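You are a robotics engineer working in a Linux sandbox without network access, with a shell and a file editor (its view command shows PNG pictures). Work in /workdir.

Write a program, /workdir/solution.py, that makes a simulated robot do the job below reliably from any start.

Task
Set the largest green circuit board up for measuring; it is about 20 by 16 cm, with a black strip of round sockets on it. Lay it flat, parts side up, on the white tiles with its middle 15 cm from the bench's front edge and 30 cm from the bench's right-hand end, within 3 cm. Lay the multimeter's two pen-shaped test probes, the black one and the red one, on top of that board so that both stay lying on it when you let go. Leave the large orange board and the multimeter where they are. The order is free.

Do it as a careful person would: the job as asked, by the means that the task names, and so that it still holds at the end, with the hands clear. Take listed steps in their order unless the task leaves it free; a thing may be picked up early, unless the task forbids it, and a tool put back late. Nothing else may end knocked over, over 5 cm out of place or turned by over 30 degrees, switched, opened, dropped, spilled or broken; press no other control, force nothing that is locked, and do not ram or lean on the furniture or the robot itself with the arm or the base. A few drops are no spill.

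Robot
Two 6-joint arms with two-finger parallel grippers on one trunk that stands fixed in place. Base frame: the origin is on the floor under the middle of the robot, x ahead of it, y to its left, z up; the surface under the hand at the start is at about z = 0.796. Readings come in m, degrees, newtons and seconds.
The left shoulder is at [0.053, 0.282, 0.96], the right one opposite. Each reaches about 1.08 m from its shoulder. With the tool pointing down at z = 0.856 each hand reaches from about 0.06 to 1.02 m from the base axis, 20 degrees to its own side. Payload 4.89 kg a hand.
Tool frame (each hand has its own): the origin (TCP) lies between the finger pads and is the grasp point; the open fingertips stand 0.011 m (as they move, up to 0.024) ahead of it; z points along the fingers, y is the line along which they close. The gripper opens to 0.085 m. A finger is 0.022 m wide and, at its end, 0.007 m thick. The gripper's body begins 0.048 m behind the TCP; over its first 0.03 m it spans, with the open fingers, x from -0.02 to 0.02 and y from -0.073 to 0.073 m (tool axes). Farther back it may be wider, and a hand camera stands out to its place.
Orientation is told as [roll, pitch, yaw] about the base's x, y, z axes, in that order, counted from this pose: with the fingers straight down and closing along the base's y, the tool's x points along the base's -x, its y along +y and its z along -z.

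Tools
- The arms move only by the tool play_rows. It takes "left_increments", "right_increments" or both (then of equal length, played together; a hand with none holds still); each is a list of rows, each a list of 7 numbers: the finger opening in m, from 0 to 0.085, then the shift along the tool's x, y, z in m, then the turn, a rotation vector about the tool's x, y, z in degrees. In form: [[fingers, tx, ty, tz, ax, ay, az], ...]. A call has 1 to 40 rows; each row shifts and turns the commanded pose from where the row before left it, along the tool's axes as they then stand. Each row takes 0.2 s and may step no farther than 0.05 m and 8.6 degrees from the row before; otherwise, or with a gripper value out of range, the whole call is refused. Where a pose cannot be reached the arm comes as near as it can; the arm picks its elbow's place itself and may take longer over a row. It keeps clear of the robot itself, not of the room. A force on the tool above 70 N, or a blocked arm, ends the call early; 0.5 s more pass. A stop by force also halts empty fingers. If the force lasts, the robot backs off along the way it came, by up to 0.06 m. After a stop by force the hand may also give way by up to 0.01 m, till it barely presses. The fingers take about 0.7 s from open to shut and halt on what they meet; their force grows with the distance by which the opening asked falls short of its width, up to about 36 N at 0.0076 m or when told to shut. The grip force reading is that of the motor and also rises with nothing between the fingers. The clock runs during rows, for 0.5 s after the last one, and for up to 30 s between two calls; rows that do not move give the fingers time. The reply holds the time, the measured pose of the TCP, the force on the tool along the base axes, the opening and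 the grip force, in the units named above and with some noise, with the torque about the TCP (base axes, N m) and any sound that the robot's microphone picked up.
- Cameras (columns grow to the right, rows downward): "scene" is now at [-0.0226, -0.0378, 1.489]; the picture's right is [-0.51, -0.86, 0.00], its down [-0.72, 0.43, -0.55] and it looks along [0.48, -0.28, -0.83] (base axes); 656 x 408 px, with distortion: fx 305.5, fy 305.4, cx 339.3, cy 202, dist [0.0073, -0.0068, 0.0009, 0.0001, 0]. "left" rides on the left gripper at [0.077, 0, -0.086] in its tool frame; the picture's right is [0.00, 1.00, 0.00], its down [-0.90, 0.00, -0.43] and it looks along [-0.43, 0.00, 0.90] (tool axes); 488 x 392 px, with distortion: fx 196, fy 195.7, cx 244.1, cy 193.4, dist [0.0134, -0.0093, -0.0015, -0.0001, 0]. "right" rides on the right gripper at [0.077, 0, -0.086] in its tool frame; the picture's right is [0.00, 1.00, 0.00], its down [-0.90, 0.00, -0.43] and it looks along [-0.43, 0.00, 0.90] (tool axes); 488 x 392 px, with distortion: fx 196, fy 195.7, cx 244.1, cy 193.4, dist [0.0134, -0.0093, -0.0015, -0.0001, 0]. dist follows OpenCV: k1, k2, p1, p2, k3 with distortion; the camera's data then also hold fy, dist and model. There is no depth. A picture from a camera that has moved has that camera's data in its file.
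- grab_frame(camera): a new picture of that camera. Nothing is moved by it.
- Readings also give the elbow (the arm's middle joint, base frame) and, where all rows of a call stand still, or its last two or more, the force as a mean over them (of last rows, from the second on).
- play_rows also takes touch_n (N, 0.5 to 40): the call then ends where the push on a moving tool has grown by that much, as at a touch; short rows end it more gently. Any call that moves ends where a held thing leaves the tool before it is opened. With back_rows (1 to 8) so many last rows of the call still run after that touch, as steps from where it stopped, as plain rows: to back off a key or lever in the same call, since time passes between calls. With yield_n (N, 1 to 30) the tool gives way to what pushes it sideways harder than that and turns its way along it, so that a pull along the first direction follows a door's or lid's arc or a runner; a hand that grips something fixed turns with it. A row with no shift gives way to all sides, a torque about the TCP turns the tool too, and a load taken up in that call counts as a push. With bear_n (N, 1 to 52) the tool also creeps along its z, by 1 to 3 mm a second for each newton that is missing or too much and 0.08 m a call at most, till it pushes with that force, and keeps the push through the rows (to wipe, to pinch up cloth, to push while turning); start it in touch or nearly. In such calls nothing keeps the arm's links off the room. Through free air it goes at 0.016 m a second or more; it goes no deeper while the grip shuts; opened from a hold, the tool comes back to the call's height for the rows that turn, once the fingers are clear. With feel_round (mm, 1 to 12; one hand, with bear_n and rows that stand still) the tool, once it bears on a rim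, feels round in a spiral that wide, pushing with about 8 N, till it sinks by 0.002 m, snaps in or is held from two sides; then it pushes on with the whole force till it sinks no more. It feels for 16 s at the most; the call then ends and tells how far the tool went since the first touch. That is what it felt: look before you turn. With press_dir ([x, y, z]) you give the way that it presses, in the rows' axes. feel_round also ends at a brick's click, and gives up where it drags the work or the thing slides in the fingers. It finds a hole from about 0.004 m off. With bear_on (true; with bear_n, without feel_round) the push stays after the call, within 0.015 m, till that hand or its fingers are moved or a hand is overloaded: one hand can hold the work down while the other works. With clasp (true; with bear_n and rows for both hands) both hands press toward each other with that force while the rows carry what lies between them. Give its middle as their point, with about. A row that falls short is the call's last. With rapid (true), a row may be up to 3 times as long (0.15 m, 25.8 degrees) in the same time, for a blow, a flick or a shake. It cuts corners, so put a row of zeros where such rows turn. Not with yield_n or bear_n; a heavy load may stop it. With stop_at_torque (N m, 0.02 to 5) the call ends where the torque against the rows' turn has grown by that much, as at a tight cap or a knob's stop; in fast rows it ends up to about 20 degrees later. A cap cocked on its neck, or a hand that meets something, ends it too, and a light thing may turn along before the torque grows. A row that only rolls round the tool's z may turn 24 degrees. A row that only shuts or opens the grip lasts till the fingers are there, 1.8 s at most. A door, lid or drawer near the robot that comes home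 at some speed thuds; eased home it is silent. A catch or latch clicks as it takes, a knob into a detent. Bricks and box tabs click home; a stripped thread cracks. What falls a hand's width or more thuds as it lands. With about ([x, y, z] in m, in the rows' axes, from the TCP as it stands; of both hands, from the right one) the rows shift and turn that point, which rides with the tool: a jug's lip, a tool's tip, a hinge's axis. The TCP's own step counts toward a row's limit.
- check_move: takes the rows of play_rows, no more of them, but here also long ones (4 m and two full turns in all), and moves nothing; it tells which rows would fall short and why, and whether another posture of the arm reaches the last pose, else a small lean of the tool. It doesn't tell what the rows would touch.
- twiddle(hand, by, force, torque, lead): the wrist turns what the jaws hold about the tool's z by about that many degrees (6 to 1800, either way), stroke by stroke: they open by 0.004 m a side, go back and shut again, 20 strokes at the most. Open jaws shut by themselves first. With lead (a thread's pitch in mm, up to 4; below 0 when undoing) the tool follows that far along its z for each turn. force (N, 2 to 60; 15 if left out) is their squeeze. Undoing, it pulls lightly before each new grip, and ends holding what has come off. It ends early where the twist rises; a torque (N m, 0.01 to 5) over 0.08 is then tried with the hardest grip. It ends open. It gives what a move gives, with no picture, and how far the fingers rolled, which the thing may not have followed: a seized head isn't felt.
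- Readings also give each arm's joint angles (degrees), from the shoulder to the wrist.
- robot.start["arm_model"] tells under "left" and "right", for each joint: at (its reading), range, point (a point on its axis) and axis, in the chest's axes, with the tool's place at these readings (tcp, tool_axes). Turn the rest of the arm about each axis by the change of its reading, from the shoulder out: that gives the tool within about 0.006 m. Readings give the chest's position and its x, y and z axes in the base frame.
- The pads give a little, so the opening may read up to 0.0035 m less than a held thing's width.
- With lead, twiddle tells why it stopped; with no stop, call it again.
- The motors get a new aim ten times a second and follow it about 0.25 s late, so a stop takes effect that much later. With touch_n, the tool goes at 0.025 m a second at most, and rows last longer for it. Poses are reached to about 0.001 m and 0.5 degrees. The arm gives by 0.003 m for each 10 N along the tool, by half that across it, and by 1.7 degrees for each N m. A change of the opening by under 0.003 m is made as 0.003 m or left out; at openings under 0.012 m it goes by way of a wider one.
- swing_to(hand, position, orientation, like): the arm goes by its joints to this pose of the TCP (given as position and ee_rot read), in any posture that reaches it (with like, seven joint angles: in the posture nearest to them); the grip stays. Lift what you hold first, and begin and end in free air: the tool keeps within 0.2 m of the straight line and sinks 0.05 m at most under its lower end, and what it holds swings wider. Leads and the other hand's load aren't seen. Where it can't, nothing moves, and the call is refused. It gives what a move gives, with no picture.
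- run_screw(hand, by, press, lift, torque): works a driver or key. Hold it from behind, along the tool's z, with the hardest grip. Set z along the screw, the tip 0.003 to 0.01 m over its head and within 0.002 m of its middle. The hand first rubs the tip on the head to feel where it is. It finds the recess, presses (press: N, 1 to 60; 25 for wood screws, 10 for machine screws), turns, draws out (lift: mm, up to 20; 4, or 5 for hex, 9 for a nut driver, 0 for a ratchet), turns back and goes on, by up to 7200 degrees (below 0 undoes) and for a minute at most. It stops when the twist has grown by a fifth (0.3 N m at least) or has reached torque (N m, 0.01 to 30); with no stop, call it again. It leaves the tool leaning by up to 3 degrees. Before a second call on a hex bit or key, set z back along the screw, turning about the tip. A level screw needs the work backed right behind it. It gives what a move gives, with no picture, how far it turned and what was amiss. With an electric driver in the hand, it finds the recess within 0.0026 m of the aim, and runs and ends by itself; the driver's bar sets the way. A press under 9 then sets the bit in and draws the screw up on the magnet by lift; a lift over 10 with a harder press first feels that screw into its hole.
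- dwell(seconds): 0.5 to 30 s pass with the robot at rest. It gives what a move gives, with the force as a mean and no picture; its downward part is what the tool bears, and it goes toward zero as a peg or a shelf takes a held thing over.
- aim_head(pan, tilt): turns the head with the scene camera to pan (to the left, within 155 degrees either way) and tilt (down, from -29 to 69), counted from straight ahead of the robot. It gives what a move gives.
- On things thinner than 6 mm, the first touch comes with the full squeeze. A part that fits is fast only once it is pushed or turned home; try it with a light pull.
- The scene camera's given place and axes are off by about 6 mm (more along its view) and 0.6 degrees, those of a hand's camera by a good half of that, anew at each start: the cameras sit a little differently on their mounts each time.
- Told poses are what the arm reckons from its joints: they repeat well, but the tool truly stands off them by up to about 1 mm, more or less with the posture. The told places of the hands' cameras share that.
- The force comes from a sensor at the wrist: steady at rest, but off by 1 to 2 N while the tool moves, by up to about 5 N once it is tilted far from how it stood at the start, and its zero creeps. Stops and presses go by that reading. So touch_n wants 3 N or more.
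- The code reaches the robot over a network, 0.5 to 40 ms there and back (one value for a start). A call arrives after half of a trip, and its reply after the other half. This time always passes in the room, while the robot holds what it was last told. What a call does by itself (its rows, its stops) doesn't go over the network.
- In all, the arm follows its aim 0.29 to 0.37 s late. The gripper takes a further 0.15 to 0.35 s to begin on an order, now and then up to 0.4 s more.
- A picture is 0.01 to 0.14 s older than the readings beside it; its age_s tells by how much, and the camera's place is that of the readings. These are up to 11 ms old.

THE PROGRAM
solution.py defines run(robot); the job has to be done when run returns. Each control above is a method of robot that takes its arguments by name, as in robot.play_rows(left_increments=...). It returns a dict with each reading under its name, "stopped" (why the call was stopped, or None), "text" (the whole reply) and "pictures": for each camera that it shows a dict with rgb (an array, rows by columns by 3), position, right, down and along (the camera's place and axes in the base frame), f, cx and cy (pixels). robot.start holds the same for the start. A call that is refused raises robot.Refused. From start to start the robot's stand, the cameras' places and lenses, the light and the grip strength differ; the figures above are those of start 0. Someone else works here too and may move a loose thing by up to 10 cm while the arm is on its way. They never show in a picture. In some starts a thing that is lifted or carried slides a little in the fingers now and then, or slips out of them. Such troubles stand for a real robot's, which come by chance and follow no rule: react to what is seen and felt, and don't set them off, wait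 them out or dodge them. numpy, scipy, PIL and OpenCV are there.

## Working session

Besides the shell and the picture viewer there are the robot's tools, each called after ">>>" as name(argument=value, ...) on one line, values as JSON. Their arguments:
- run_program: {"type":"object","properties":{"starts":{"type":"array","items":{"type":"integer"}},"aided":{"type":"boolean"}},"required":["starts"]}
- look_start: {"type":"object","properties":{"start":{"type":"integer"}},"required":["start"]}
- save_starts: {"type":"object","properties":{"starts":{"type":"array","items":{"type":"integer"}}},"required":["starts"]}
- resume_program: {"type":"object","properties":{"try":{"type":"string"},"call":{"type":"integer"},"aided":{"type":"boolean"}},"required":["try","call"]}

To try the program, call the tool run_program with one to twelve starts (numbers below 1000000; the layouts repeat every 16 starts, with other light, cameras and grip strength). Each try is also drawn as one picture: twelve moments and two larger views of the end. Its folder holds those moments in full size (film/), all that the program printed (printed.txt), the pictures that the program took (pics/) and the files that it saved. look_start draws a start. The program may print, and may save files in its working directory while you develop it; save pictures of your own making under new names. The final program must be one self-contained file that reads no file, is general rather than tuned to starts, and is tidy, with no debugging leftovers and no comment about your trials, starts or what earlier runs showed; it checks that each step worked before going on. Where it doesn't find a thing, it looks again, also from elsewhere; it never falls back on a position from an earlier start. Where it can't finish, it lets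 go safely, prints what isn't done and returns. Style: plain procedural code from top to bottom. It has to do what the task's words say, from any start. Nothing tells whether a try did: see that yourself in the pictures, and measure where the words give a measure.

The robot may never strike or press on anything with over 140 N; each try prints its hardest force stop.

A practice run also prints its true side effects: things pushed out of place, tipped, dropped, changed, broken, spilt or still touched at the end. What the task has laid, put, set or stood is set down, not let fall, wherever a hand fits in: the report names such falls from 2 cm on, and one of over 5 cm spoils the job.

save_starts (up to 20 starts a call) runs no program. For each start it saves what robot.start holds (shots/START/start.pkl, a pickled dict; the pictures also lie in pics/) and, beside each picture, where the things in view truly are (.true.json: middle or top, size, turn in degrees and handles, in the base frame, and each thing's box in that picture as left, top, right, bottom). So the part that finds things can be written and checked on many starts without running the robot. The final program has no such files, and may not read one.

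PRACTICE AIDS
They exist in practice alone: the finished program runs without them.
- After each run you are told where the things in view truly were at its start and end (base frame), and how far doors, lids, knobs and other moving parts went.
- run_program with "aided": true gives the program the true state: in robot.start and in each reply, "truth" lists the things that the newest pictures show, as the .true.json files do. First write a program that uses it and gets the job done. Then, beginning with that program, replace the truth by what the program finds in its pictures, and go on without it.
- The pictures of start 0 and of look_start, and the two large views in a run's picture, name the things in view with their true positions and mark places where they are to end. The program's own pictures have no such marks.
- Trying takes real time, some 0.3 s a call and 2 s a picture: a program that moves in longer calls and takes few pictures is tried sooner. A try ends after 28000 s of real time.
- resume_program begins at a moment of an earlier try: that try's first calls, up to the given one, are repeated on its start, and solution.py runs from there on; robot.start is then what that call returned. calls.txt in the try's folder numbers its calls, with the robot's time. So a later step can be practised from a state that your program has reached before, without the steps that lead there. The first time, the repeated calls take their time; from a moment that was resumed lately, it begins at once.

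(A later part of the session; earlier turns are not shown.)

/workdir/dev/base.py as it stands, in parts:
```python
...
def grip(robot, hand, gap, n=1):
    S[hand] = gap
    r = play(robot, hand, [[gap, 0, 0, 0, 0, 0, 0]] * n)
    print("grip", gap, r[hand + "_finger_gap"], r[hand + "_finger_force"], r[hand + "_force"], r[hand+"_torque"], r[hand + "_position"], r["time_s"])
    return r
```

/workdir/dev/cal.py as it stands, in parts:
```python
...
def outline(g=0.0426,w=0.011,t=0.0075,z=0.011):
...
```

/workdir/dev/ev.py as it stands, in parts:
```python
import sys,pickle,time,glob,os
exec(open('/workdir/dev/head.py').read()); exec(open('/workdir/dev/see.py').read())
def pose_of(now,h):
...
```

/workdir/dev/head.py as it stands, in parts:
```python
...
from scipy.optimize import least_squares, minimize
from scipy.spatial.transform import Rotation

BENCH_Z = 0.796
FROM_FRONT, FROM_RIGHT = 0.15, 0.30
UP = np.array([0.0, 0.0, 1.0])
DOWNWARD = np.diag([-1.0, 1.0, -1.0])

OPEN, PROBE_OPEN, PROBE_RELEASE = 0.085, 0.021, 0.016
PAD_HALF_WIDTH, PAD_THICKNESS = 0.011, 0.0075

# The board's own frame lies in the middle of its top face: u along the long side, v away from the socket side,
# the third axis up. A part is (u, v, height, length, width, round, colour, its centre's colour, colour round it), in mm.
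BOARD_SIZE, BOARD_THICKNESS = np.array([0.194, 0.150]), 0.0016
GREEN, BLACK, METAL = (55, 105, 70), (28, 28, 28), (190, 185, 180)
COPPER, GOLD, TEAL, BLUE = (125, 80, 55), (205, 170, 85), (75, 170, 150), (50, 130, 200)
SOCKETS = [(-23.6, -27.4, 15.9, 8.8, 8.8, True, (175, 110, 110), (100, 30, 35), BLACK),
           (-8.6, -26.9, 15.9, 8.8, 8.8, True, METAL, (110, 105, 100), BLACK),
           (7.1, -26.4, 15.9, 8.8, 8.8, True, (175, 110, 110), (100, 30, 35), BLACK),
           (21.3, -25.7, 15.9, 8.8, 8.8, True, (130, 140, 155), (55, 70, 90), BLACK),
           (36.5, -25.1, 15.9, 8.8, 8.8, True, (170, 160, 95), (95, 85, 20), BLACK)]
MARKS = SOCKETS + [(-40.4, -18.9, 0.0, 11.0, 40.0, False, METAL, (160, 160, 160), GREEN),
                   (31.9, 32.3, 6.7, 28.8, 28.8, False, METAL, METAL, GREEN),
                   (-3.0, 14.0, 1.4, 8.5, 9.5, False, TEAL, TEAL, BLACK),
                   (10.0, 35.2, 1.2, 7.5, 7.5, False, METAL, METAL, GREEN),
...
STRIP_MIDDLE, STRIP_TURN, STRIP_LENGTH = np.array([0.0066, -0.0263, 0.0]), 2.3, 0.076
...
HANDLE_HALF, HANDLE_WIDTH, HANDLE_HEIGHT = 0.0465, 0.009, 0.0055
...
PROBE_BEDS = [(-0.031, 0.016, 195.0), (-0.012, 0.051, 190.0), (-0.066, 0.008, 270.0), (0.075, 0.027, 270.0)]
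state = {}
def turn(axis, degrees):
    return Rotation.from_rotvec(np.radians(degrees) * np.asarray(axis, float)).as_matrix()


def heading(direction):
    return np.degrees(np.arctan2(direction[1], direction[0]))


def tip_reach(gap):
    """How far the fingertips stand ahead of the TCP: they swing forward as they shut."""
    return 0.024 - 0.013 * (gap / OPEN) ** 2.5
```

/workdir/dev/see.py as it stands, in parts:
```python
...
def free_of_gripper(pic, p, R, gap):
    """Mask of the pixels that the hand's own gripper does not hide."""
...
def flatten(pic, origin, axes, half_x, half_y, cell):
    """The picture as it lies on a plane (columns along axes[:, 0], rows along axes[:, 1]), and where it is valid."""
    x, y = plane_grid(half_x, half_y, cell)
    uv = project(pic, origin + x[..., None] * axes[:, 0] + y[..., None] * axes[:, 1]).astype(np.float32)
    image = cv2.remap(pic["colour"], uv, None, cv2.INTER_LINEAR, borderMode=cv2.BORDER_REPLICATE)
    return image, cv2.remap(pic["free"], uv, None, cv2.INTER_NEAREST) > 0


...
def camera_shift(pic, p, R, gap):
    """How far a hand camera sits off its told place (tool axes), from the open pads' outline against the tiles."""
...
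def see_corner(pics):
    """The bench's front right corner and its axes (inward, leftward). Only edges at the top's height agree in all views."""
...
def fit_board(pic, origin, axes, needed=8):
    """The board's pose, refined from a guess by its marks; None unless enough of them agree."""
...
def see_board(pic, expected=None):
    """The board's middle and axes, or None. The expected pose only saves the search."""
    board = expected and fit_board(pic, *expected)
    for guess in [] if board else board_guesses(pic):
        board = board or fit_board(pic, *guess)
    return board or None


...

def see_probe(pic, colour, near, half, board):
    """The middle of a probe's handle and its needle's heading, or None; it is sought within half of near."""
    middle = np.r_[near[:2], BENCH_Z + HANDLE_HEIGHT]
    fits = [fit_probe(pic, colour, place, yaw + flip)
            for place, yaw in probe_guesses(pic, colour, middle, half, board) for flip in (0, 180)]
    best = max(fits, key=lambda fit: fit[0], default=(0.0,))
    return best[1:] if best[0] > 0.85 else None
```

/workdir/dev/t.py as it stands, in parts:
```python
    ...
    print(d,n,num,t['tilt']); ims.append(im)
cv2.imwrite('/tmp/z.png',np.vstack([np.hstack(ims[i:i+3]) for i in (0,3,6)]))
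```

```bash
cd /workdir; python3 - <<'E'
s=open('dev/see.py').read()
i=s.index('def see_probe')
s=s[:i]+'''def see_probe(pic, colour, near, half, board, least):
    """The middle of a probe's handle and its needle's heading; None unless one within half of near fits at least so well."""
    middle = np.r_[near[:2], BENCH_Z + HANDLE_HEIGHT]
    fits = [fit_probe(pic, colour, place, yaw + flip)
            for place, yaw in probe_guesses(pic, colour, middle, half, board) for flip in (0, 180)]
    best = max(fits, key=lambda fit: fit[0], default=(0.0,))
    return best[1:] if best[0] > least else None
'''
open('dev/see.py','w').write(s)

h=open('dev/head.py').read()
h=h.replace('''BENCH_Z = 0.796
FROM_FRONT, FROM_RIGHT = 0.15, 0.30
UP = np.array([0.0, 0.0, 1.0])
DOWNWARD = np.diag([-1.0, 1.0, -1.0])

OPEN, PROBE_OPEN, PROBE_RELEASE = 0.085, 0.021, 0.016
PAD_HALF_WIDTH, PAD_THICKNESS = 0.011, 0.0075
''','''BENCH_Z = 0.796
UP = np.array([0.0, 0.0, 1.0])
DOWNWARD = np.diag([-1.0, 1.0, -1.0])
HANDS, COLOURS = ("left", "right"), ("black", "red")
ROUNDS = 16

# Places on the bench count from its front right corner: inward, leftward and up (m).
GOAL, STAND_BY = (0.15, 0.30), (0.12, 0.60)
BARE_TILES = [(0.15, 0.54, 0.155), (0.13, 0.68, 0.155), (0.13, 0.18, 0.155)]
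OVERVIEW, GOAL_VIEW = (0.28, 0.46, 0.25), (0.09, 0.33, 0.14)
MORE_VIEWS = [(0.18, 0.46, 0.16), (0.38, 0.44, 0.17), (0.05, 0.30, 0.22), (0.22, 0.20, 0.22), (0.20, 0.80, 0.28)]
SPARE_BEDS = [(0.26, 0.47, 90.0), (0.29, 0.47, 90.0), (0.27, 0.33, 90.0)]

# Places of the hands in the base frame: out of each other's way, and for the right one to look for the bench's corner.
REST = {"left": (0.48, 0.52, 1.08), "right": (0.50, -0.52, 1.05)}
CORNER_VIEWS = [(0.50, -0.30, 1.05), (0.55, -0.20, 0.95), REST["right"],
                (0.65, -0.42, 1.12), (0.62, -0.65, 1.12), (0.42, -0.40, 1.15)]

OPEN, PROBE_OPEN, PROBE_RELEASE = 0.085, 0.019, 0.016
PAD_HALF_WIDTH, PAD_THICKNESS = 0.011, 0.0075
''')
open('dev/head.py','w').write(h)
E
cat > dev/motion2.py <<'E'
# ---------------------------------------------------------------- moving an arm

def tool_pose(hand):
    now = state["now"]
    R = Rotation.from_euler("xyz", now[hand + "_ee_rot"], degrees=True).as_matrix() @ DOWNWARD
    return np.array(now[hand + "_position"], float), R


def joints(hand):
    return np.array(state["now"][hand + "_joint angles"], float)


def finger_gap(hand):
    return state["now"][hand + "_finger_gap"]


def forward(hand, q):
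    """The tool's place, its axes and the arm's Jacobian at these joint angles."""
    model = state["model"][hand]
    R, t = np.array(state["now"]["chest axes"], float).T, np.array(state["now"]["chest position"], float)
    axes, points = [], []
    for axis, point, angle in zip(model["axis"], model["point"], q - model["at"]):
        axes.append(R @ axis)
        points.append(R @ point + t)
        step = turn(axis, angle)
        t, R = t + R @ (point - step @ point), R @ step
    p = R @ model["tcp"] + t
    return p, R @ np.array(model["tool_axes"]).T, np.vstack([np.cross(axes, p - points).T, np.array(axes).T])


def solve(hand, p, R):
    """Joint angles for a tool pose, with the elbow still bent and the wrist's roll within its range; else None."""
    low, high = np.array(state["model"][hand]["range"], float).T
    low[3], low[6], high[6] = 14.0, -720.0, 720.0
    q = joints(hand)
    for _ in range(50):
        p_now, R_now, J = forward(hand, q)
        error = np.r_[p - p_now, Rotation.from_matrix(R @ R_now.T).as_rotvec()]
        if np.abs(error).max() < 3e-4:
            q[6] = wrapped(q[6])
            return q if abs(q[6]) < 173.5 else None
        step = np.degrees(J.T @ np.linalg.solve(J @ J.T + 1e-4 * np.eye(6), error))
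        q = np.clip(q + step * min(1.0, 20.0 / np.abs(step).max()), low, high)
    return None


def can_follow(hand, poses):
    """Whether the hand reaches these poses one after another without unwinding its wrist."""
    rolls = []
    for pose in poses:
        q = solve(hand, *pose)
        if q is None:
            return False
        rolls.append(q[6])
    return np.abs(np.diff(rolls)).max() < 170


def play(robot, hand, poses, **options):
    """Take the tool through these poses, a row each; False if the move was stopped."""
    rows = []
    p0, R0 = tool_pose(hand)
    for p, R in poses:
        spin = np.degrees(Rotation.from_matrix(R0.T @ R).as_rotvec())
        rows.append([float(v) for v in (state["opening"][hand], *(R0.T @ (p - p0)), *spin)])
        p0, R0 = p, R
    for i in range(0, len(rows), 40):
        state["now"] = robot.play_rows(**{hand + "_increments": rows[i:i + 40]}, **options)
        if state["now"]["stopped"]:
            return False
    return True


def glide(robot, hand, p, R=None, step=0.02, **options):
    """Move along a straight line."""
    p0, R0 = tool_pose(hand)
    spin = np.zeros(3) if R is None else Rotation.from_matrix(R0.T @ R).as_rotvec()
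    n = int(np.ceil(max(1e-6, np.linalg.norm(p - p0) / step, np.degrees(np.linalg.norm(spin)) / 4.0)))
    poses = [(p0 + (p - p0) * s, R0 @ Rotation.from_rotvec(spin * s).as_matrix()) for s in np.arange(1, n + 1) / n]
    return play(robot, hand, poses, **options)


def back_off(robot, hand):
    """Draw a hand that is low over the bench back along its fingers."""
    p, R = tool_pose(hand)
    if p[2] < BENCH_Z + 0.1:
        glide(robot, hand, p - 0.08 * R[:, 2], step=0.012)


def travel(robot, hand, p, R, opening=OPEN):
    """Move an empty hand by its joints, never below the straight line; False if it does not get there."""
    back_off(robot, hand)
    q0, q1 = joints(hand), solve(hand, p, R)
    if q1 is None:
        return False
    state["opening"][hand] = opening
    p0, _ = tool_pose(hand)
    slack = p0 - forward(hand, q0)[0]
    n = int(np.ceil(max(1e-6, np.linalg.norm(p - p0) / 0.03, np.linalg.norm(q1 - q0) / 6.0)))
    while True:
        poses = [tool_pose(hand)]
        for s in np.arange(1, n + 1) / n:
            p_s, R_s, _ = forward(hand, q0 + (q1 - q0) * s)
            p_s = p_s + slack * (1 - s)
            p_s[2] = max(p_s[2], p0[2] + (p[2] - p0[2]) * s)
            poses.append((p_s, R_s))
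        if all(np.linalg.norm(b[0] - a[0]) < 0.045 and Rotation.from_matrix(a[1].T @ b[1]).magnitude() < np.radians(8.0)
               for a, b in zip(poses, poses[1:])):
            return play(robot, hand, poses[1:]) and np.linalg.norm(tool_pose(hand)[0] - p) < 0.02
        n += 2


def set_fingers(robot, hand, opening):
    state["opening"][hand] = opening
    play(robot, hand, [tool_pose(hand)])
    return finger_gap(hand)


def feel_down(robot, hand, z):
    """Sink till the tool meets something, gently where the TCP nears height z; tells how far above z it stopped."""
    for above, step, force in ((0.008, 0.003, 5.0), (-0.008, 0.001, 3.0)):
        p, _ = tool_pose(hand)
        if p[2] > z + above and not glide(robot, hand, np.r_[p[:2], z + above], step=step, touch_n=force):
            break
    return tool_pose(hand)[0][2] - z


def holds(hand):
    return state["opening"][hand] == 0.0 and finger_gap(hand) > HANDLE_WIDTH / 2


def set_down(robot, hand, z):
    """Lower a load till it bears. A first touch well above z may only be its sagging end, so feel once more."""
    early = feel_down(robot, hand, z)
    return feel_down(robot, hand, z) if early > 0.003 and holds(hand) else early


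def let_go(robot, hand):
    """Open just enough to free what the hand holds, and draw it back."""
    if holds(hand):
        set_fingers(robot, hand, OPEN if finger_gap(hand) > STRIP_LENGTH / 2 else finger_gap(hand) + RELEASE)
    back_off(robot, hand)
E
cat > dev/main.py <<'E'
# ---------------------------------------------------------------- looking round

def leaning(pitch):
    """Tool axes with the fingers leaning ahead and the camera on top; at 30 degrees it looks straight down."""
    return turn([0, 1, 0], -pitch) @ turn(UP, 180) @ DOWNWARD


def on_bench(inward, leftward, up=0.0):
    corner, axes = state["bench"]
    return corner + axes @ [inward, leftward, up]


def look(robot, hand):
    """A still picture from a hand's camera, corrected in place and colour, with the gripper masked out."""
    state["now"] = robot.dwell(seconds=0.5)
    pic = dict(robot.grab_frame(camera=hand)["pictures"][hand])
    p, R = tool_pose(hand)
    shift, balance = state["cameras"].get(hand, (np.zeros(3), np.ones(3)))
    pic["position"] = pic["position"] + R @ shift
    pic["colour"] = (pic["rgb"] * balance).astype(np.float32)
    pic["free"] = free_of_gripper(pic, p, R, finger_gap(hand))
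    return pic


def look_from(robot, hand, view):
    R = turn(UP, 10 if hand == "left" else -10) @ leaning(30)
    return look(robot, hand) if travel(robot, hand, on_bench(*view), R) else None


def find_corner(robot):
    pics = []
    for place in CORNER_VIEWS:
        if travel(robot, "right", np.array(place), DOWNWARD):
            pics.append(look(robot, "right"))
            corner = len(pics) >= 3 and see_corner(pics)
            if corner:
                return corner
    return None


def bring_in(robot, hand):
    """Send the other hand to rest and, the first time, measure this hand's camera against bare tiles."""
    other = HANDS[1 - HANDS.index(hand)]
    if np.linalg.norm(tool_pose(other)[0] - REST[other]) > 0.02:
        travel(robot, other, np.array(REST[other]), DOWNWARD)
    for view in BARE_TILES:
        pic = None if hand in state["cameras"] else look_from(robot, hand, view)
        if pic:
            shift, contrast = camera_shift(pic, *tool_pose(hand), finger_gap(hand))
            white = np.median(pic["rgb"][100:200, 150:340].reshape(-1, 3), 0)
            if contrast > 0.2:
                state["cameras"][hand] = shift, white.mean() / white


def survey(robot, first_view, expected):
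    """The board and the probes as they lie now, from as many places as it takes; what is not found is None."""
    board, probes = None, dict.fromkeys(COLOURS)
    for hand in HANDS:
        bring_in(robot, hand)
        for view in dict.fromkeys([first_view, OVERVIEW, GOAL_VIEW, *MORE_VIEWS]):
            pic = look_from(robot, hand, view)
            if pic is None:
                continue
            board = board or see_board(pic, expected)
            for colour in COLOURS:
                probes[colour] = probes[colour] or see_probe(pic, colour, on_bench(view[0] + 0.1, view[1]), 0.33, board, 0.86)
            if board and all(probes.values()):
                return board, probes
    return board, probes


# ---------------------------------------------------------------- moving the board

def tilt(axes):
    return np.degrees(np.arccos(min(axes[2, 2], 1.0)))


def levelled(axes):
    return turn(UP, heading(axes[:, 0]))


def squared(axes):
    """Level axes with the board's long side along the bench's front edge, by the smaller turn."""
    bench_axes = state["bench"][1]
    return bench_axes @ turn(UP, np.copysign(90, heading(bench_axes.T @ axes[:, 0])))


def grip_of(board, side, pitch):
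    """The tool's pose with the open fingertips on the board, one beyond each end of the socket strip."""
    origin, axes = board
    axes = axes if tilt(axes) > 2.5 else levelled(axes)
    height = tip_reach(OPEN) * np.cos(np.radians(pitch)) + PAD_HALF_WIDTH * np.sin(np.radians(pitch)) + 0.001
    return origin + axes @ (STRIP_MIDDLE + height * UP), axes @ turn(UP, STRIP_TURN + side) @ leaning(pitch)


def plan_board(board):
    """A hand, a side and the most upright lean with which the board can be taken and brought to its place."""
    laid = on_bench(*GOAL), squared(board[1])
    for pitch in (30, 37, 45, 53):
        for hand in HANDS:
            for side in (90, -90, 96, 84, -96, -84):
                p, R = grip_of(board, side, pitch)
                if can_follow(hand, [(p + 0.025 * UP, R), (p, R), grip_of(laid, side, pitch)]):
                    return hand, side, pitch
    return None


def take_board(robot, board, hand, side, pitch):
    """Close in on the board, looking twice on the way, and grip its socket strip. Gives its pose, or None."""
    for back, above, slack in ((0.04, 0.065, 0.02), (0.0, 0.025, 0.005)):
        p, R = grip_of(board, side, pitch)
        p = p + above * UP - back * turn(UP, heading(R[:, 2]))[:, 0]
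        there = travel(robot, hand, p, R) if back else glide(robot, hand, p, R)
        seen = there and see_board(look(robot, hand), board)
        if not seen or np.linalg.norm(grip_of(seen, side, pitch)[0] - grip_of(board, side, pitch)[0]) > slack:
            return None
        board = seen
    p, R = grip_of(board, side, pitch)
    glide(robot, hand, p + 0.02 * UP, R)
    if feel_down(robot, hand, p[2]) > 0.005:
        return None
    glide(robot, hand, tool_pose(hand)[0] + 0.004 * UP)
    return board if abs(set_fingers(robot, hand, 0.0) - STRIP_LENGTH) < 0.004 else None


def carry_board(robot, hand, board, stops):
    """Bring the held board level through these poses, each time from where it is seen in the grip. None if it is lost."""
    for origin, axes in stops:
        p, R = tool_pose(hand)
        offset, twist = R.T @ (board[0] - p), R.T @ board[1]
        R = axes @ twist.T
        glide(robot, hand, origin - R @ offset, R, step=0.004 if origin[2] > board[0][2] + 0.01 else 0.02)
        pic = look(robot, hand)
        p, R = tool_pose(hand)
        board = p + R @ offset, R @ twist
        board = fit_board(pic, *board) or board
        if not holds(hand):
            return None
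    return board


def move_board(robot, board):
    """Take the board, draw it off whatever it lies on, and set it down at its place."""
    plan = plan_board(board)
    if plan is None:
        return
    hand = plan[0]
    bring_in(robot, hand)
    board = take_board(robot, board, *plan)
    for spot in (GOAL, STAND_BY):
        if board is None:
            break
        inward, end = state["bench"][1][:, 0], on_bench(*spot, 0.03)
        lifted = np.r_[board[0][:2], max(board[0][2] + 0.015, end[2])]
        clear = lifted - inward * np.clip((lifted - end) @ inward, 0.0, 0.19)
        stops = [(p, levelled(board[1])) for p in (lifted, (lifted + clear) / 2, clear)]
        stops += [(p, squared(board[1])) for p in ((clear + end) / 2, end, end - 0.012 * UP)]
        board = carry_board(robot, hand, board, stops)
        if board is None:
            break
        gap_below = board[0][2] - BENCH_Z - BOARD_THICKNESS
        if set_down(robot, hand, tool_pose(hand)[0][2] - gap_below) < 0.006:
            break
        board = holds(hand) and fit_board(look(robot, hand), board[0] - gap_below / 2 * UP, board[1]) or None
    let_go(robot, hand)


def board_is_placed(board):
    origin, axes = board
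    return np.linalg.norm((origin - on_bench(*GOAL))[:2]) < 0.015 and origin[2] < BENCH_Z + 0.012 and tilt(axes) < 3.5


# ---------------------------------------------------------------- moving a probe

def handle_points(probe):
    middle, yaw = probe
    return middle + np.outer(np.linspace(-HANDLE_HALF, HANDLE_HALF, 19), turn(UP, yaw)[:, 0])


def overhangs(probe, board):
    """How far each point of a probe's handle lies outside the board's outline."""
    return (np.abs((handle_points(probe) - board[0]) @ board[1])[:, :2] - BOARD_SIZE / 2).max(1)


def beds_in(frame, beds, other):
    """The beds as poses of a probe, those with room beside the other probe first."""
    origin, axes = frame
    poses = [(origin + axes @ [u, v, HANDLE_HEIGHT], heading(axes[:, 0]) + yaw) for u, v, yaw in beds]
    if other is None:
        return poses
    return sorted(poses, key=lambda bed: -min(cdist(handle_points(bed)[:, :2], handle_points(other)[:, :2]).min(), 0.021))


def pinch_of(probe, flip, lean):
    """The tool's pose with the fingertips on the surface on both sides of a probe's handle."""
    middle, yaw = probe
    R = turn([0, 1, 0], -lean) @ turn(UP, yaw + flip - 180) @ DOWNWARD
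    lowest = tip_reach(PROBE_OPEN) * abs(R[2, 2]) + (PROBE_OPEN / 2 + PAD_THICKNESS) * abs(R[2, 1]) + PAD_HALF_WIDTH * abs(R[2, 0])
    return middle + R[:, 2] * (lowest - HANDLE_HEIGHT) / R[2, 2], R


def plan_probe(probe, beds):
    """A bed, a hand and the most upright hold with which the probe can be taken and laid there."""
    for bed in beds:
        for lean in (0, 8, 15):
            for hand in HANDS:
                for flip in (0, 180):
                    p, R = pinch_of(probe, flip, lean)
                    if can_follow(hand, [(p - 0.075 * R[:, 2], R), (p, R), pinch_of(bed, flip, 0)]):
                        return bed, hand, flip, lean
    return None


def take_probe(robot, colour, probe, board, hand, flip, lean, aside):
    """Close in on a probe, looking twice on the way, and pinch its handle. Tells whether it is held."""
    for back, slack in ((0.075, 0.025), (0.03, 0.006)):
        p, R = pinch_of(probe, flip, lean)
        p = p - back * R[:, 2]
        there = travel(robot, hand, p, R, PROBE_OPEN) if back > 0.05 else glide(robot, hand, p, R)
        seen = there and see_probe(look(robot, hand), colour, probe[0], 0.12, board, 0.78)
        if not seen or np.linalg.norm(seen[0] - probe[0]) > slack or abs(wrapped(2 * (seen[1] - probe[1]))) > 40:
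            return False
        probe = seen[0], probe[1] + wrapped(2 * (seen[1] - probe[1])) / 2
    p, R = pinch_of(probe, flip, lean)
    p = p + aside * R[:, 1]
    glide(robot, hand, p + 0.02 * UP, R)
    if feel_down(robot, hand, p[2]) > 0.007:
        return False
    glide(robot, hand, tool_pose(hand)[0] + 0.0012 * UP)
    return abs(set_fingers(robot, hand, 0.0) - HANDLE_WIDTH) < 0.003


def move_probe(robot, colour, probe, board, beds):
    """Take a probe and lay it on the first of the beds within reach; a new try grips a little to one side."""
    plan = plan_probe(probe, beds)
    aside = (0.0, 0.0, 0.0025, -0.0025)[state["tries"][colour] % 4]
    state["tries"][colour] += 1
    if plan is None:
        return
    bed, hand, flip, lean = plan
    bring_in(robot, hand)
    if take_probe(robot, colour, probe, board, hand, flip, lean, aside):
        p, R = pinch_of(bed, flip, 0)
        lifted = tool_pose(hand)[0] + 0.025 * UP
        glide(robot, hand, lifted, step=0.008)
        if holds(hand):
            glide(robot, hand, np.r_[p[:2], lifted[2]], R)
        if holds(hand):
            set_down(robot, hand, p[2] + 0.001)
    let_go(robot, hand)


# ---------------------------------------------------------------- the job

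def do_job(robot):
    """Look, take the next step that is still open, and look again; state["undone"] tells what was last seen amiss."""
    state["bench"] = find_corner(robot)
    if state["bench"] is None:
        print("The bench's corner was not found.")
        return
    view, expected = OVERVIEW, None
    for rounds_left in range(ROUNDS, -1, -1):
        board, probes = survey(robot, view, expected)
        if board is None:
            print("The green board was not found.")
            return
        placed = board_is_placed(board)
        loose = [c for c in COLOURS if probes[c] is None or overhangs(probes[c], board).max() > 0.0]
        state["undone"] = ([] if placed else ["board"]) + loose
        within_sight = sorted((c for c in loose if probes[c]), key=lambda c: state["tries"][c] // 2)
        if rounds_left == 0 or (placed and not within_sight):
            return
        laid = on_bench(*GOAL), squared(board[1])
        in_the_way = [c for c in within_sight if overhangs(probes[c], laid).min() < 0.015 and state["tries"][c] < 4]
        if placed or in_the_way:
            colour = (within_sight if placed else in_the_way)[0]
            other = probes[COLOURS[1 - COLOURS.index(colour)]]
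            beds = beds_in(board, PROBE_BEDS, other) if placed else beds_in(state["bench"], SPARE_BEDS, other)
            move_probe(robot, colour, probes[colour], board, beds)
            expected = board
        else:
            move_board(robot, board)
            expected = laid
        near_goal = max(tool_pose(hand)[0] @ state["bench"][1][:, 0] for hand in HANDS) < on_bench(0.3, 0) @ state["bench"][1][:, 0]
        view = GOAL_VIEW if placed or near_goal else OVERVIEW


def run(robot):
    state.update(now=robot.start, model=robot.start["arm_model"], opening=dict.fromkeys(HANDS, OPEN), cameras={},
                 tries=dict.fromkeys(COLOURS, 0), undone=["board", *COLOURS])
    try:
        do_job(robot)
    except robot.Refused as refusal:
        print("A move was refused:", refusal)
        for hand in HANDS:
            if holds(hand):
                set_down(robot, hand, BENCH_Z + 0.02)
            let_go(robot, hand)
    for thing in state["undone"]:
        print("Not done: the green board is not at its place." if thing == "board" else
              f"Not done: the {thing} probe is not on the board.")
    if not state["undone"]:
        print("The board lies at its place with both probes on it.")
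E
python3 - <<'E'
h=open('/workdir/dev/head.py').read()
h=h.replace("OPEN, PROBE_OPEN, PROBE_RELEASE = 0.085, 0.019, 0.016","OPEN, PROBE_OPEN, RELEASE = 0.085, 0.019, 0.007")
h=h.replace("from scipy.spatial.transform","from scipy.spatial.distance import cdist\nfrom scipy.spatial.transform")
h=h.replace('''def tip_reach''','''def wrapped(degrees):
    return (degrees + 180.0) % 360.0 - 180.0


def tip_reach''')
open('/workdir/dev/head.py','w').write(h)
E
cat > dev/wrap.py <<'E'
# ======== development logging only
import pickle, functools, traceback
np.set_printoptions(precision=4, suppress=True, linewidth=200)
TT = {}
def LOG(s):
    open("log.txt", "a").write(f"{state['now']['time_s']:6.1f} {s}\n")
def fmt(x):
    if isinstance(x, np.ndarray) and x.shape == (3, 3): return f"yaw{heading(x[:,0]):.1f}/t{tilt(x):.1f}"
    if isinstance(x, (tuple, list)): return "(" + ",".join(fmt(y) for y in x) + ")"
    if isinstance(x, dict): return "{" + ",".join(f"{k}:{fmt(v)}" for k, v in x.items()) + "}"
    if isinstance(x, float): return f"{x:.4f}"
    return str(x)
def logged(name):
    f = globals()[name]
    def g(*a, **k):
        r = f(*a, **k); LOG(f"{name} -> {fmt(r)}"); return r
    globals()[name] = g
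for _n in "find_corner camera_shift survey plan_board take_board carry_board feel_down set_fingers plan_probe take_probe see_board see_probe".split(): logged(_n)
_fit_probe = fit_probe; FITS = []
def fit_probe(*a):
    r = _fit_probe(*a); FITS.append(round(float(r[0]), 2)); return r
_see_probe = see_probe
def see_probe(*a):
    FITS.clear(); r = _see_probe(*a); LOG(f"   fits {a[1]} {sorted(FITS)[::-1][:4]}"); return r
class Spy:
    def __init__(s, robot): s.r = robot; s.n = 0; s.start = robot.start; s.Refused = robot.Refused
    def note(s, r):
        t = r.get("truth")
        if not t: return {}
        T = {x["name"]: x for x in (t["things"] if isinstance(t, dict) else t)}
        for n, t in T.items():
            if "centre" in t and "yaw" in t and (n not in TT or np.linalg.norm(np.array(t["centre"]) - TT[n]["centre"]) > 0.0025) and (n in TT or n in KEY):
                held = any(state["opening"][h] == 0 for h in HANDS)
                LOG(f"   TRUTH{' held' if held else ' MOVED' if n in TT else ''} {n} {t['centre']} yaw {t['yaw']} tilt {t.get('tilt')}")
        TT.update(T); return T
    def grab_frame(s, camera):
        r = s.r.grab_frame(camera=camera); T = s.note(r); s.n += 1
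        now = {k: v for k, v in state["now"].items() if k not in ("pictures", "truth")}
        pickle.dump((r["pictures"][camera], T, now, camera, state["cameras"].get(camera), state.get("bench")), open(f"p{s.n:02d}.pkl", "wb"))
        LOG(f"pic p{s.n:02d} {camera} at {tool_pose(camera)[0]} gap {finger_gap(camera)}")
        return r
    def play_rows(s, **k):
        r = s.r.play_rows(**k)
        if r["stopped"] and "touch_n" not in k: LOG(f"STOP {r['stopped']}")
        return r
    def __getattr__(s, n): return getattr(s.r, n)
KEY = ("green main board", "black test probe", "red test probe")
_run = run
def run(robot):
    state["now"] = robot.start
    _run(Spy(robot)); LOG(f"END {state['undone']} tries {state['tries']}")
E
cat > dev/build.sh <<'E'
cd /workdir
{ cat dev/head.py | sed -e :a -e '/^\n*$/{$d;N;ba' -e '}'; for f in see motion2 main $@; do printf '\n\n'; cat dev/$f.py | sed -e :a -e '/^\n*$/{$d;N;ba' -e '}'; done; } > solution.py
python3 -c "import ast;ast.parse(open('solution.py').read())"; wc -l solution.py
E
cp solution.py dev/old_aided.py; sh dev/build.sh wrap
```

```text
872 solution.py
```

>>> run_program(starts=[100,101], aided=true)

```text
start 100: the program ran to its end; ended at 167 s after 114 calls; force stops 0; side effects: none; picture: runs/008_start100/film.png
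truly, at the start (base frame, m): green main board middle [1.0, 0.03, 0.834], turned -93.0 degrees; tiled bench top [0.888, 0.355, 0.796], turned -90.0 degrees; black test probe middle [0.733, 0.101, 0.802], turned 91.0 degrees; red test probe middle [0.769, 0.086, 0.802], turned 87.0 degrees; black test lead middle [0.738, -0.208, 0.799]; soldering iron cord middle [0.773, 0.552, 0.805]; blue test lead middle [0.765, -0.213, 0.799]; blue rag middle [0.829, 0.53, 0.81], its own corners [[0.86, 0.592, 0.797], [0.945, 0.474, 0.817], [0.842, 0.505, 0.834], [0.726, 0.636, 0.8]], 27% lying open; cream power strip middle [0.909, 0.403, 0.813], turned -147.0 degrees; soldering iron plug middle [0.962, 0.433, 0.823], turned -147.0 degrees; multimeter range dial middle [0.863, -0.303, 0.838], turned to 0.0 degrees (shut -120.0, open 80.0); teal soldering iron middle [0.919, 0.65, 0.815], turned 0.0 degrees; multimeter zero knob middle [0.887, -0.346, 0.838], turned to -60.0 degrees (shut -90.0, open 90.0)
truly, at the end (base frame, m): green main board middle [0.598, -0.088, 0.805], turned -90.0 degrees; black test probe middle [0.607, -0.051, 0.807], turned 108.0 degrees; red test probe middle [0.648, -0.069, 0.805], turned 100.0 degrees; black test lead middle [0.705, -0.249, 0.805]; blue test lead middle [0.748, -0.262, 0.799]; phone middle [0.628, -0.838, 0.849], turned -31.0 degrees; multimeter range dial middle [0.863, -0.303, 0.838], turned to 0.0 degrees (shut -120.0, open 80.0)
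truly, parts that move: multimeter range dial turns from -120 (shut) to 80 (open) degrees: 0 at the start, 0 to 0 on the way, 0 at the end; multimeter zero knob turns from -90 (shut) to 90 (open) degrees: -60 at the start, -60 to -60 on the way, -60 at the end; round remote key slides from 0 (shut) to 1 (open) mm: -0 at the start, -0 to -0 on the way, -0 at the end; red long-nose pliers handle turns from 0 (shut) to 18 (open) degrees: 18 at the start, 18 to 18 on the way, 18 at the end; blue remote key slides from 0 (shut) to 1 (open) mm: -0 at the start, -0 to -0 on the way, -0 at the end; yellow remote key slides from 0 (shut) to 1 (open) mm: -0 at the start, -0 to -0 on the way, -0 at the end; green remote key slides from 0 (shut) to 1 (open) mm: -0 at the start, -0 to -0 on the way, -0 at the end; red remote key slides from 0 (shut) to 1 (open) mm: -0 at the start, -0 to -0 on the way, -0 at the end
The board lies at its place with both probes on it.

start 101: the program ran to its end; ended at 137 s after 93 calls; force stops 0; side effects: none; picture: runs/008_start101/film.png
truly, at the start (base frame, m): green main board middle [0.95, 0.03, 0.834], turned -93.0 degrees; tiled bench top [0.838, 0.355, 0.796], turned -90.0 degrees; black test probe middle [0.683, 0.101, 0.802], turned 91.0 degrees; red test probe middle [0.719, 0.086, 0.802], turned 87.0 degrees; black test lead middle [0.688, -0.208, 0.799]; blue test lead middle [0.715, -0.213, 0.799]; multimeter range dial middle [0.813, -0.303, 0.838], turned to 0.0 degrees (shut -120.0, open 80.0); multimeter zero knob middle [0.837, -0.346, 0.838], turned to -60.0 degrees (shut -90.0, open 90.0); cream power strip middle [0.859, 0.403, 0.813], turned -147.0 degrees; green multimeter middle [0.851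, -0.32, 0.819], turned -96.0 degrees
truly, at the end (base frame, m): green main board middle [0.55, -0.095, 0.805], turned -91.0 degrees; black test probe middle [0.568, -0.055, 0.807], turned 102.0 degrees; red test probe middle [0.6, -0.074, 0.805], turned 99.0 degrees; black test lead middle [0.661, -0.282, 0.804]; blue test lead middle [0.698, -0.279, 0.799]; phone middle [0.578, -0.838, 0.849], turned -31.0 degrees; multimeter range dial middle [0.813, -0.303, 0.838], turned to 0.0 degrees (shut -120.0, open 80.0); multimeter zero knob middle [0.837, -0.346, 0.838], turned to -60.0 degrees (shut -90.0, open 90.0)
truly, parts that move: multimeter range dial turns from -120 (shut) to 80 (open) degrees: 0 at the start, 0 to 0 on the way, 0 at the end; multimeter zero knob turns from -90 (shut) to 90 (open) degrees: -60 at the start, -60 to -60 on the way, -60 at the end; desoldering pump plunger slides from 0 (shut) to 85 (open) mm: -0 at the start, -0 to -0 on the way, -0 at the end; round remote key slides from 0 (shut) to 1 (open) mm: -0 at the start, -0 to -0 on the way, -0 at the end; red long-nose pliers handle turns from 0 (shut) to 18 (open) degrees: 18 at the start, 18 to 18 on the way, 18 at the end; blue remote key slides from 0 (shut) to 1 (open) mm: -0 at the start, -0 to -0 on the way, -0 at the end; yellow remote key slides from 0 (shut) to 1 (open) mm: -0 at the start, -0 to -0 on the way, -0 at the end; green remote key slides from 0 (shut) to 1 (open) mm: -0 at the start, -0 to -0 on the way, -0 at the end
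The board lies at its place with both probes on it.
```

```bash
cd /workdir; cut -c1-190 runs/008_start100/log.txt | grep -v "see_probe\|fits"; grep fits runs/008_start100/log.txt | cut -c8-60 | paste -sd'|' | sed 's/   fits//g'
```

```text
   2.7    TRUTH green main board [1.0, 0.03, 0.834] yaw -93.0 tilt 0
   2.7    TRUTH black test probe [0.733, 0.101, 0.802] yaw 91.0 tilt 2
   2.7    TRUTH red test probe [0.769, 0.086, 0.802] yaw 87.0 tilt 2
   2.7 pic p01 right at [ 0.5005 -0.2996  1.0501] gap 0.0852
   5.6 pic p02 right at [ 0.5494 -0.2     0.9499] gap 0.0852
   9.8 pic p03 right at [ 0.4995 -0.5197  1.0495] gap 0.0852
   9.8 find_corner -> ([ 0.4472 -0.388   0.796 ],yaw0.0/t0.0)
  18.6 pic p04 left at [0.5972 0.1526 0.9516] gap 0.0852
  18.6 camera_shift -> ([ 0.0041 -0.0006  0.0006],0.4144)
  21.9 pic p05 left at [0.7266 0.0713 1.0458] gap 0.0852
  21.9 see_board -> ([1.0004 0.0283 0.8277],yaw-92.7/t0.5)
  21.9 survey -> (([1.0004 0.0283 0.8277],yaw-92.7/t0.5),{black:([0.7358 0.091  0.8015],90.9343),red:([0.7706 0.0759 0.8015],86.8380)})
  21.9 plan_board -> (left,90,30)
  29.7 pic p06 left at [0.9338 0.0243 0.9087] gap 0.0852
  29.7 see_board -> ([1.0003 0.0284 0.8266],yaw-92.6/t0.4)
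  32.3 pic p07 left at [0.9734 0.0231 0.8677] gap 0.0852
  32.3 see_board -> ([0.9997 0.0283 0.8269],yaw-92.6/t0.3)
  37.0 feel_down -> 0.0039
  39.9 set_fingers -> 0.0760
  39.9 take_board -> ([0.9997 0.0283 0.8269],yaw-92.6/t0.3)
  42.4    TRUTH held green main board [1.0, 0.03, 0.849] yaw -92.0 tilt 1
  42.4 pic p08 left at [0.9736 0.0233 0.8659] gap 0.076
  42.4 STOP stopped in row 5 (left hand): the held thing left the tool; the commanded pose is now the measured one
  45.2    TRUTH held green main board [0.976, 0.029, 0.834] yaw -93.0 tilt 0
  45.2 pic p09 left at [0.8856 0.0214 0.8661] gap 0.0
  45.2 carry_board -> None
  50.3 pic p10 left at [0.7275 0.072  1.0462] gap 0.0848
  50.3 see_board -> ([0.9762 0.028  0.8279],yaw-93.0/t0.4)
  50.3 survey -> (([0.9762 0.028  0.8279],yaw-93.0/t0.4),{black:([0.7355 0.0912 0.8015],91.0363),red:([0.7704 0.0764 0.8015],86.8462)})
  50.3 plan_board -> (left,90,30)
  57.7 pic p11 left at [0.9095 0.0234 0.9085] gap 0.0848
  57.7 see_board -> ([0.9764 0.0278 0.8268],yaw-93.0/t0.2)
  60.1 pic p12 left at [0.9505 0.0231 0.8681] gap 0.0848
  60.1 see_board -> ([0.9761 0.0278 0.8267],yaw-93.0/t0.4)
  65.1 feel_down -> 0.0039
  68.2 set_fingers -> 0.0760
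  68.2 take_board -> ([0.9761 0.0278 0.8267],yaw-93.0/t0.4)
  70.7    TRUTH held green main board [0.976, 0.029, 0.849] yaw -93.0 tilt 0
  70.7 pic p13 left at [0.9491 0.022  0.8653] gap 0.076
  73.5    TRUTH held green main board [0.882, 0.029, 0.849] yaw -93.0 tilt 1
  73.5 pic p14 left at [0.8544 0.0225 0.8662] gap 0.076
  76.4    TRUTH held green main board [0.786, 0.029, 0.849] yaw -93.0 tilt 0
  76.4 pic p15 left at [0.7585 0.0221 0.8655] gap 0.076
  79.6    TRUTH held green main board [0.692, -0.03, 0.841] yaw -90.0 tilt 1
  79.6 pic p16 left at [ 0.6651 -0.0375  0.8583] gap 0.076
  82.6    TRUTH held green main board [0.597, -0.087, 0.833] yaw -90.0 tilt 1
  82.6 pic p17 left at [ 0.5703 -0.0952  0.85  ] gap 0.076
  84.6    TRUTH held green main board [0.598, -0.087, 0.821] yaw -90.0 tilt 0
  84.6 pic p18 left at [ 0.5706 -0.0953  0.8379] gap 0.076
  84.6 carry_board -> ([ 0.5979 -0.0884  0.814 ],yaw-90.2/t0.3)
  88.9 feel_down -> 0.0005
  90.2 set_fingers -> 0.0852
  96.7    TRUTH MOVED green main board [0.597, -0.087, 0.805] yaw -90.0 tilt 0
  96.7 pic p19 left at [ 0.5366 -0.0583  0.9357] gap 0.0852
  96.7 see_board -> ([ 0.5976 -0.0885  0.7973],yaw-90.2/t0.4)
  96.7 survey -> (([ 0.5976 -0.0885  0.7973],yaw-90.2/t0.4),{black:([0.7344 0.0913 0.8015],88.9687),red:([0.77   0.077  0.8015],84.8718)})
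  96.7 plan_probe -> (([ 0.6137 -0.0575  0.8027],104.7891),left,0,0)
 103.2 pic p20 left at [0.7346 0.0916 0.895 ] gap 0.0187
 106.0 pic p21 left at [0.7333 0.0931 0.85  ] gap 0.0187
 111.6 feel_down -> 0.0006
 113.8 set_fingers -> 0.0089
 113.8 take_probe -> True
 122.2 feel_down -> 0.0038
 123.5 feel_down -> 0.0037
 124.8 set_fingers -> 0.0156
 132.0    TRUTH MOVED black test probe [0.609, -0.05, 0.807] yaw 107.0 tilt 55
 132.0 pic p22 left at [ 0.538  -0.0587  0.9357] gap 0.0852
 132.0 see_board -> ([ 0.5979 -0.0885  0.7971],yaw-90.2/t0.5)
 132.0 survey -> (([ 0.5979 -0.0885  0.7971],yaw-90.2/t0.5),{black:([ 0.6142 -0.0591  0.8015],107.3976),red:([0.7698 0.0772 0.8015],84.8456)})
 132.0 plan_probe -> (([ 0.6489 -0.0766  0.8028],99.8184),left,0,0)
 139.0 pic p23 left at [0.769  0.0773 0.8945] gap 0.0187
 141.7 pic p24 left at [0.7687 0.0772 0.8499] gap 0.0187
 147.1 feel_down -> 0.0005
 149.3 set_fingers -> 0.0089
 149.3 take_probe -> True
 157.6 feel_down -> 0.0022
 159.6 set_fingers -> 0.0156
 166.8    TRUTH MOVED red test probe [0.648, -0.069, 0.805] yaw 100.0 tilt 2
 166.8 pic p25 left at [ 0.5373 -0.0592  0.9361] gap 0.0852
 166.8 see_board -> ([ 0.5977 -0.0885  0.7972],yaw-90.2/t0.4)
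 166.8 survey -> (([ 0.5977 -0.0885  0.7972],yaw-90.2/t0.4),{black:([ 0.6126 -0.0596  0.8015],108.5741),red:([ 0.6524 -0.0786  0.8015],99.1912)})
 166.8 END [] tries {'black': 1, 'red': 1}
 black [0.97, 0.96, 0.81, 0.8]| red [0.98, 0.97, 0.72, 0.71]| black [0.97, 0.96, 0.83, 0.82]| red [0.98, 0.97, 0.71, 0.71]| black [0.96, 0.94, 0.81, 0.78]| red [0.97, 0.95, 0.68, 0.66]| black [0.94, 0.92, 0.78, 0.76]| black [0.91, 0.89, 0.62, 0.58]| black [0.89, 0.88, 0.73, 0.73]| red [0.97, 0.95, 0.67, 0.66]| red [0.97, 0.94, 0.55, 0.44]| red [0.96, 0.94, 0.39, 0.37]| black [0.91, 0.89, 0.74, 0.73]| red [0.97, 0.96, 0.73, 0.72]
```

View /workdir/runs/008_start100/film.png

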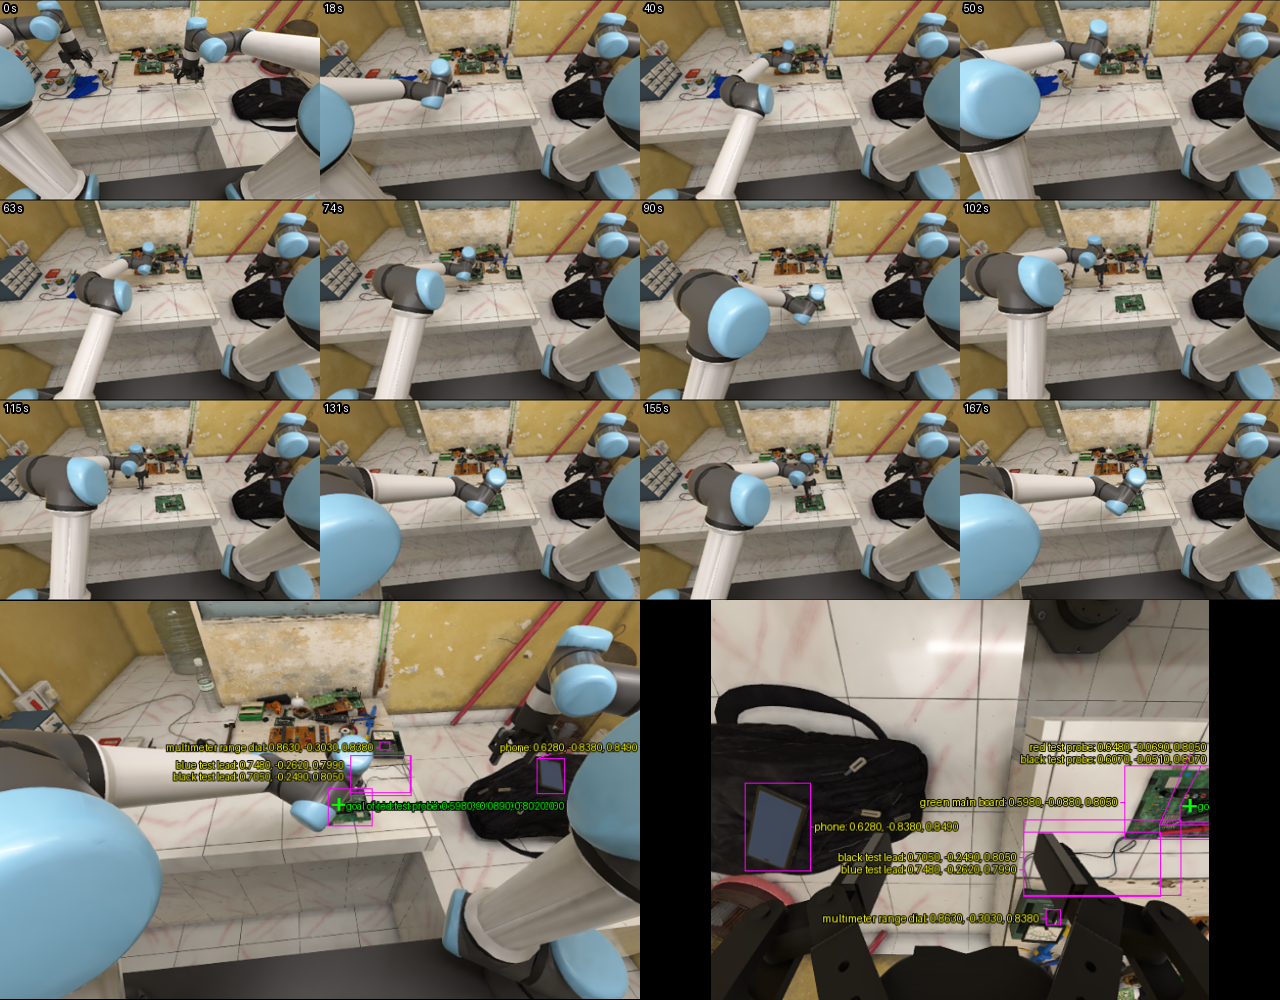

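```bash
cd /workdir; cat > dev/ev2.py <<'E'
import sys,pickle,time,glob,os
for _f in ('head','see','motion2','main'): exec(open(f'/workdir/dev/{_f}.py').read())
def load(f):
    pic,T,now,h,cam,bench=pickle.load(open(f,'rb')); state['now']=now; state['bench']=bench
    p,R=tool_pose(h); shift,white=cam or (np.zeros(3),np.ones(3))
    pic=dict(pic); pic['position']=pic['position']+R@shift
    pic['colour']=(pic['rgb']*white).astype(np.float32); pic['free']=free_of_gripper(pic,p,R,finger_gap(h))
    return pic,T
E
cat > dev/ends.py <<'E'
exec(open('/workdir/dev/ev2.py').read())
ims=[]
for d in sys.argv[1:]:
    pic,T=load(sorted(glob.glob(d+'/p[0-9]*.pkl'))[-1])
    im,_=flatten(pic,on_bench(*GOAL,0.004),turn(UP,-90),0.13,0.11,0.0005 if len(sys.argv)<6 else 0.0007)
    im=np.ascontiguousarray(np.clip(im,0,255).astype(np.uint8)[::-1,:,::-1]); cv2.putText(im,d.split('start')[-1],(5,20),0,0.7,(255,0,0),2); ims.append(im)
n=3 if len(ims)<5 else 4
while len(ims)%n: ims.append(ims[0]*0)
cv2.imwrite('/tmp/z.png',np.vstack([np.hstack(ims[i:i+n]) for i in range(0,len(ims),n)]))
E
python3 dev/ends.py runs/008_start100 runs/008_start101; grep "TRUTH\|feel\|STOP" runs/008_start101/log.txt | cut -c1-120
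```

```text
   2.5    TRUTH green main board [0.95, 0.03, 0.834] yaw -93.0 tilt 0
   2.5    TRUTH black test probe [0.683, 0.101, 0.802] yaw 91.0 tilt 2
   2.5    TRUTH red test probe [0.719, 0.086, 0.802] yaw 87.0 tilt 2
  36.1 feel_down -> 0.0041
  41.4    TRUTH held green main board [0.95, 0.03, 0.849] yaw -93.0 tilt 1
  44.2    TRUTH held green main board [0.855, 0.03, 0.849] yaw -93.0 tilt 1
  47.0    TRUTH held green main board [0.76, 0.029, 0.849] yaw -92.0 tilt 1
  50.4    TRUTH held green main board [0.655, -0.032, 0.841] yaw -90.0 tilt 1
  53.7    TRUTH held green main board [0.551, -0.092, 0.833] yaw -90.0 tilt 1
  55.7    TRUTH held green main board [0.551, -0.094, 0.821] yaw -90.0 tilt 0
  59.9 feel_down -> 0.0004
  67.7    TRUTH MOVED green main board [0.551, -0.094, 0.805] yaw -90.0 tilt 0
  82.4 feel_down -> 0.0008
  92.5 feel_down -> 0.0068
  94.3 feel_down -> 0.0043
 102.8    TRUTH MOVED black test probe [0.567, -0.055, 0.807] yaw 102.0 tilt 38
 116.9 feel_down -> 0.0008
 127.6 feel_down -> 0.0028
 136.8    TRUTH MOVED red test probe [0.6, -0.074, 0.805] yaw 99.0 tilt 2
```

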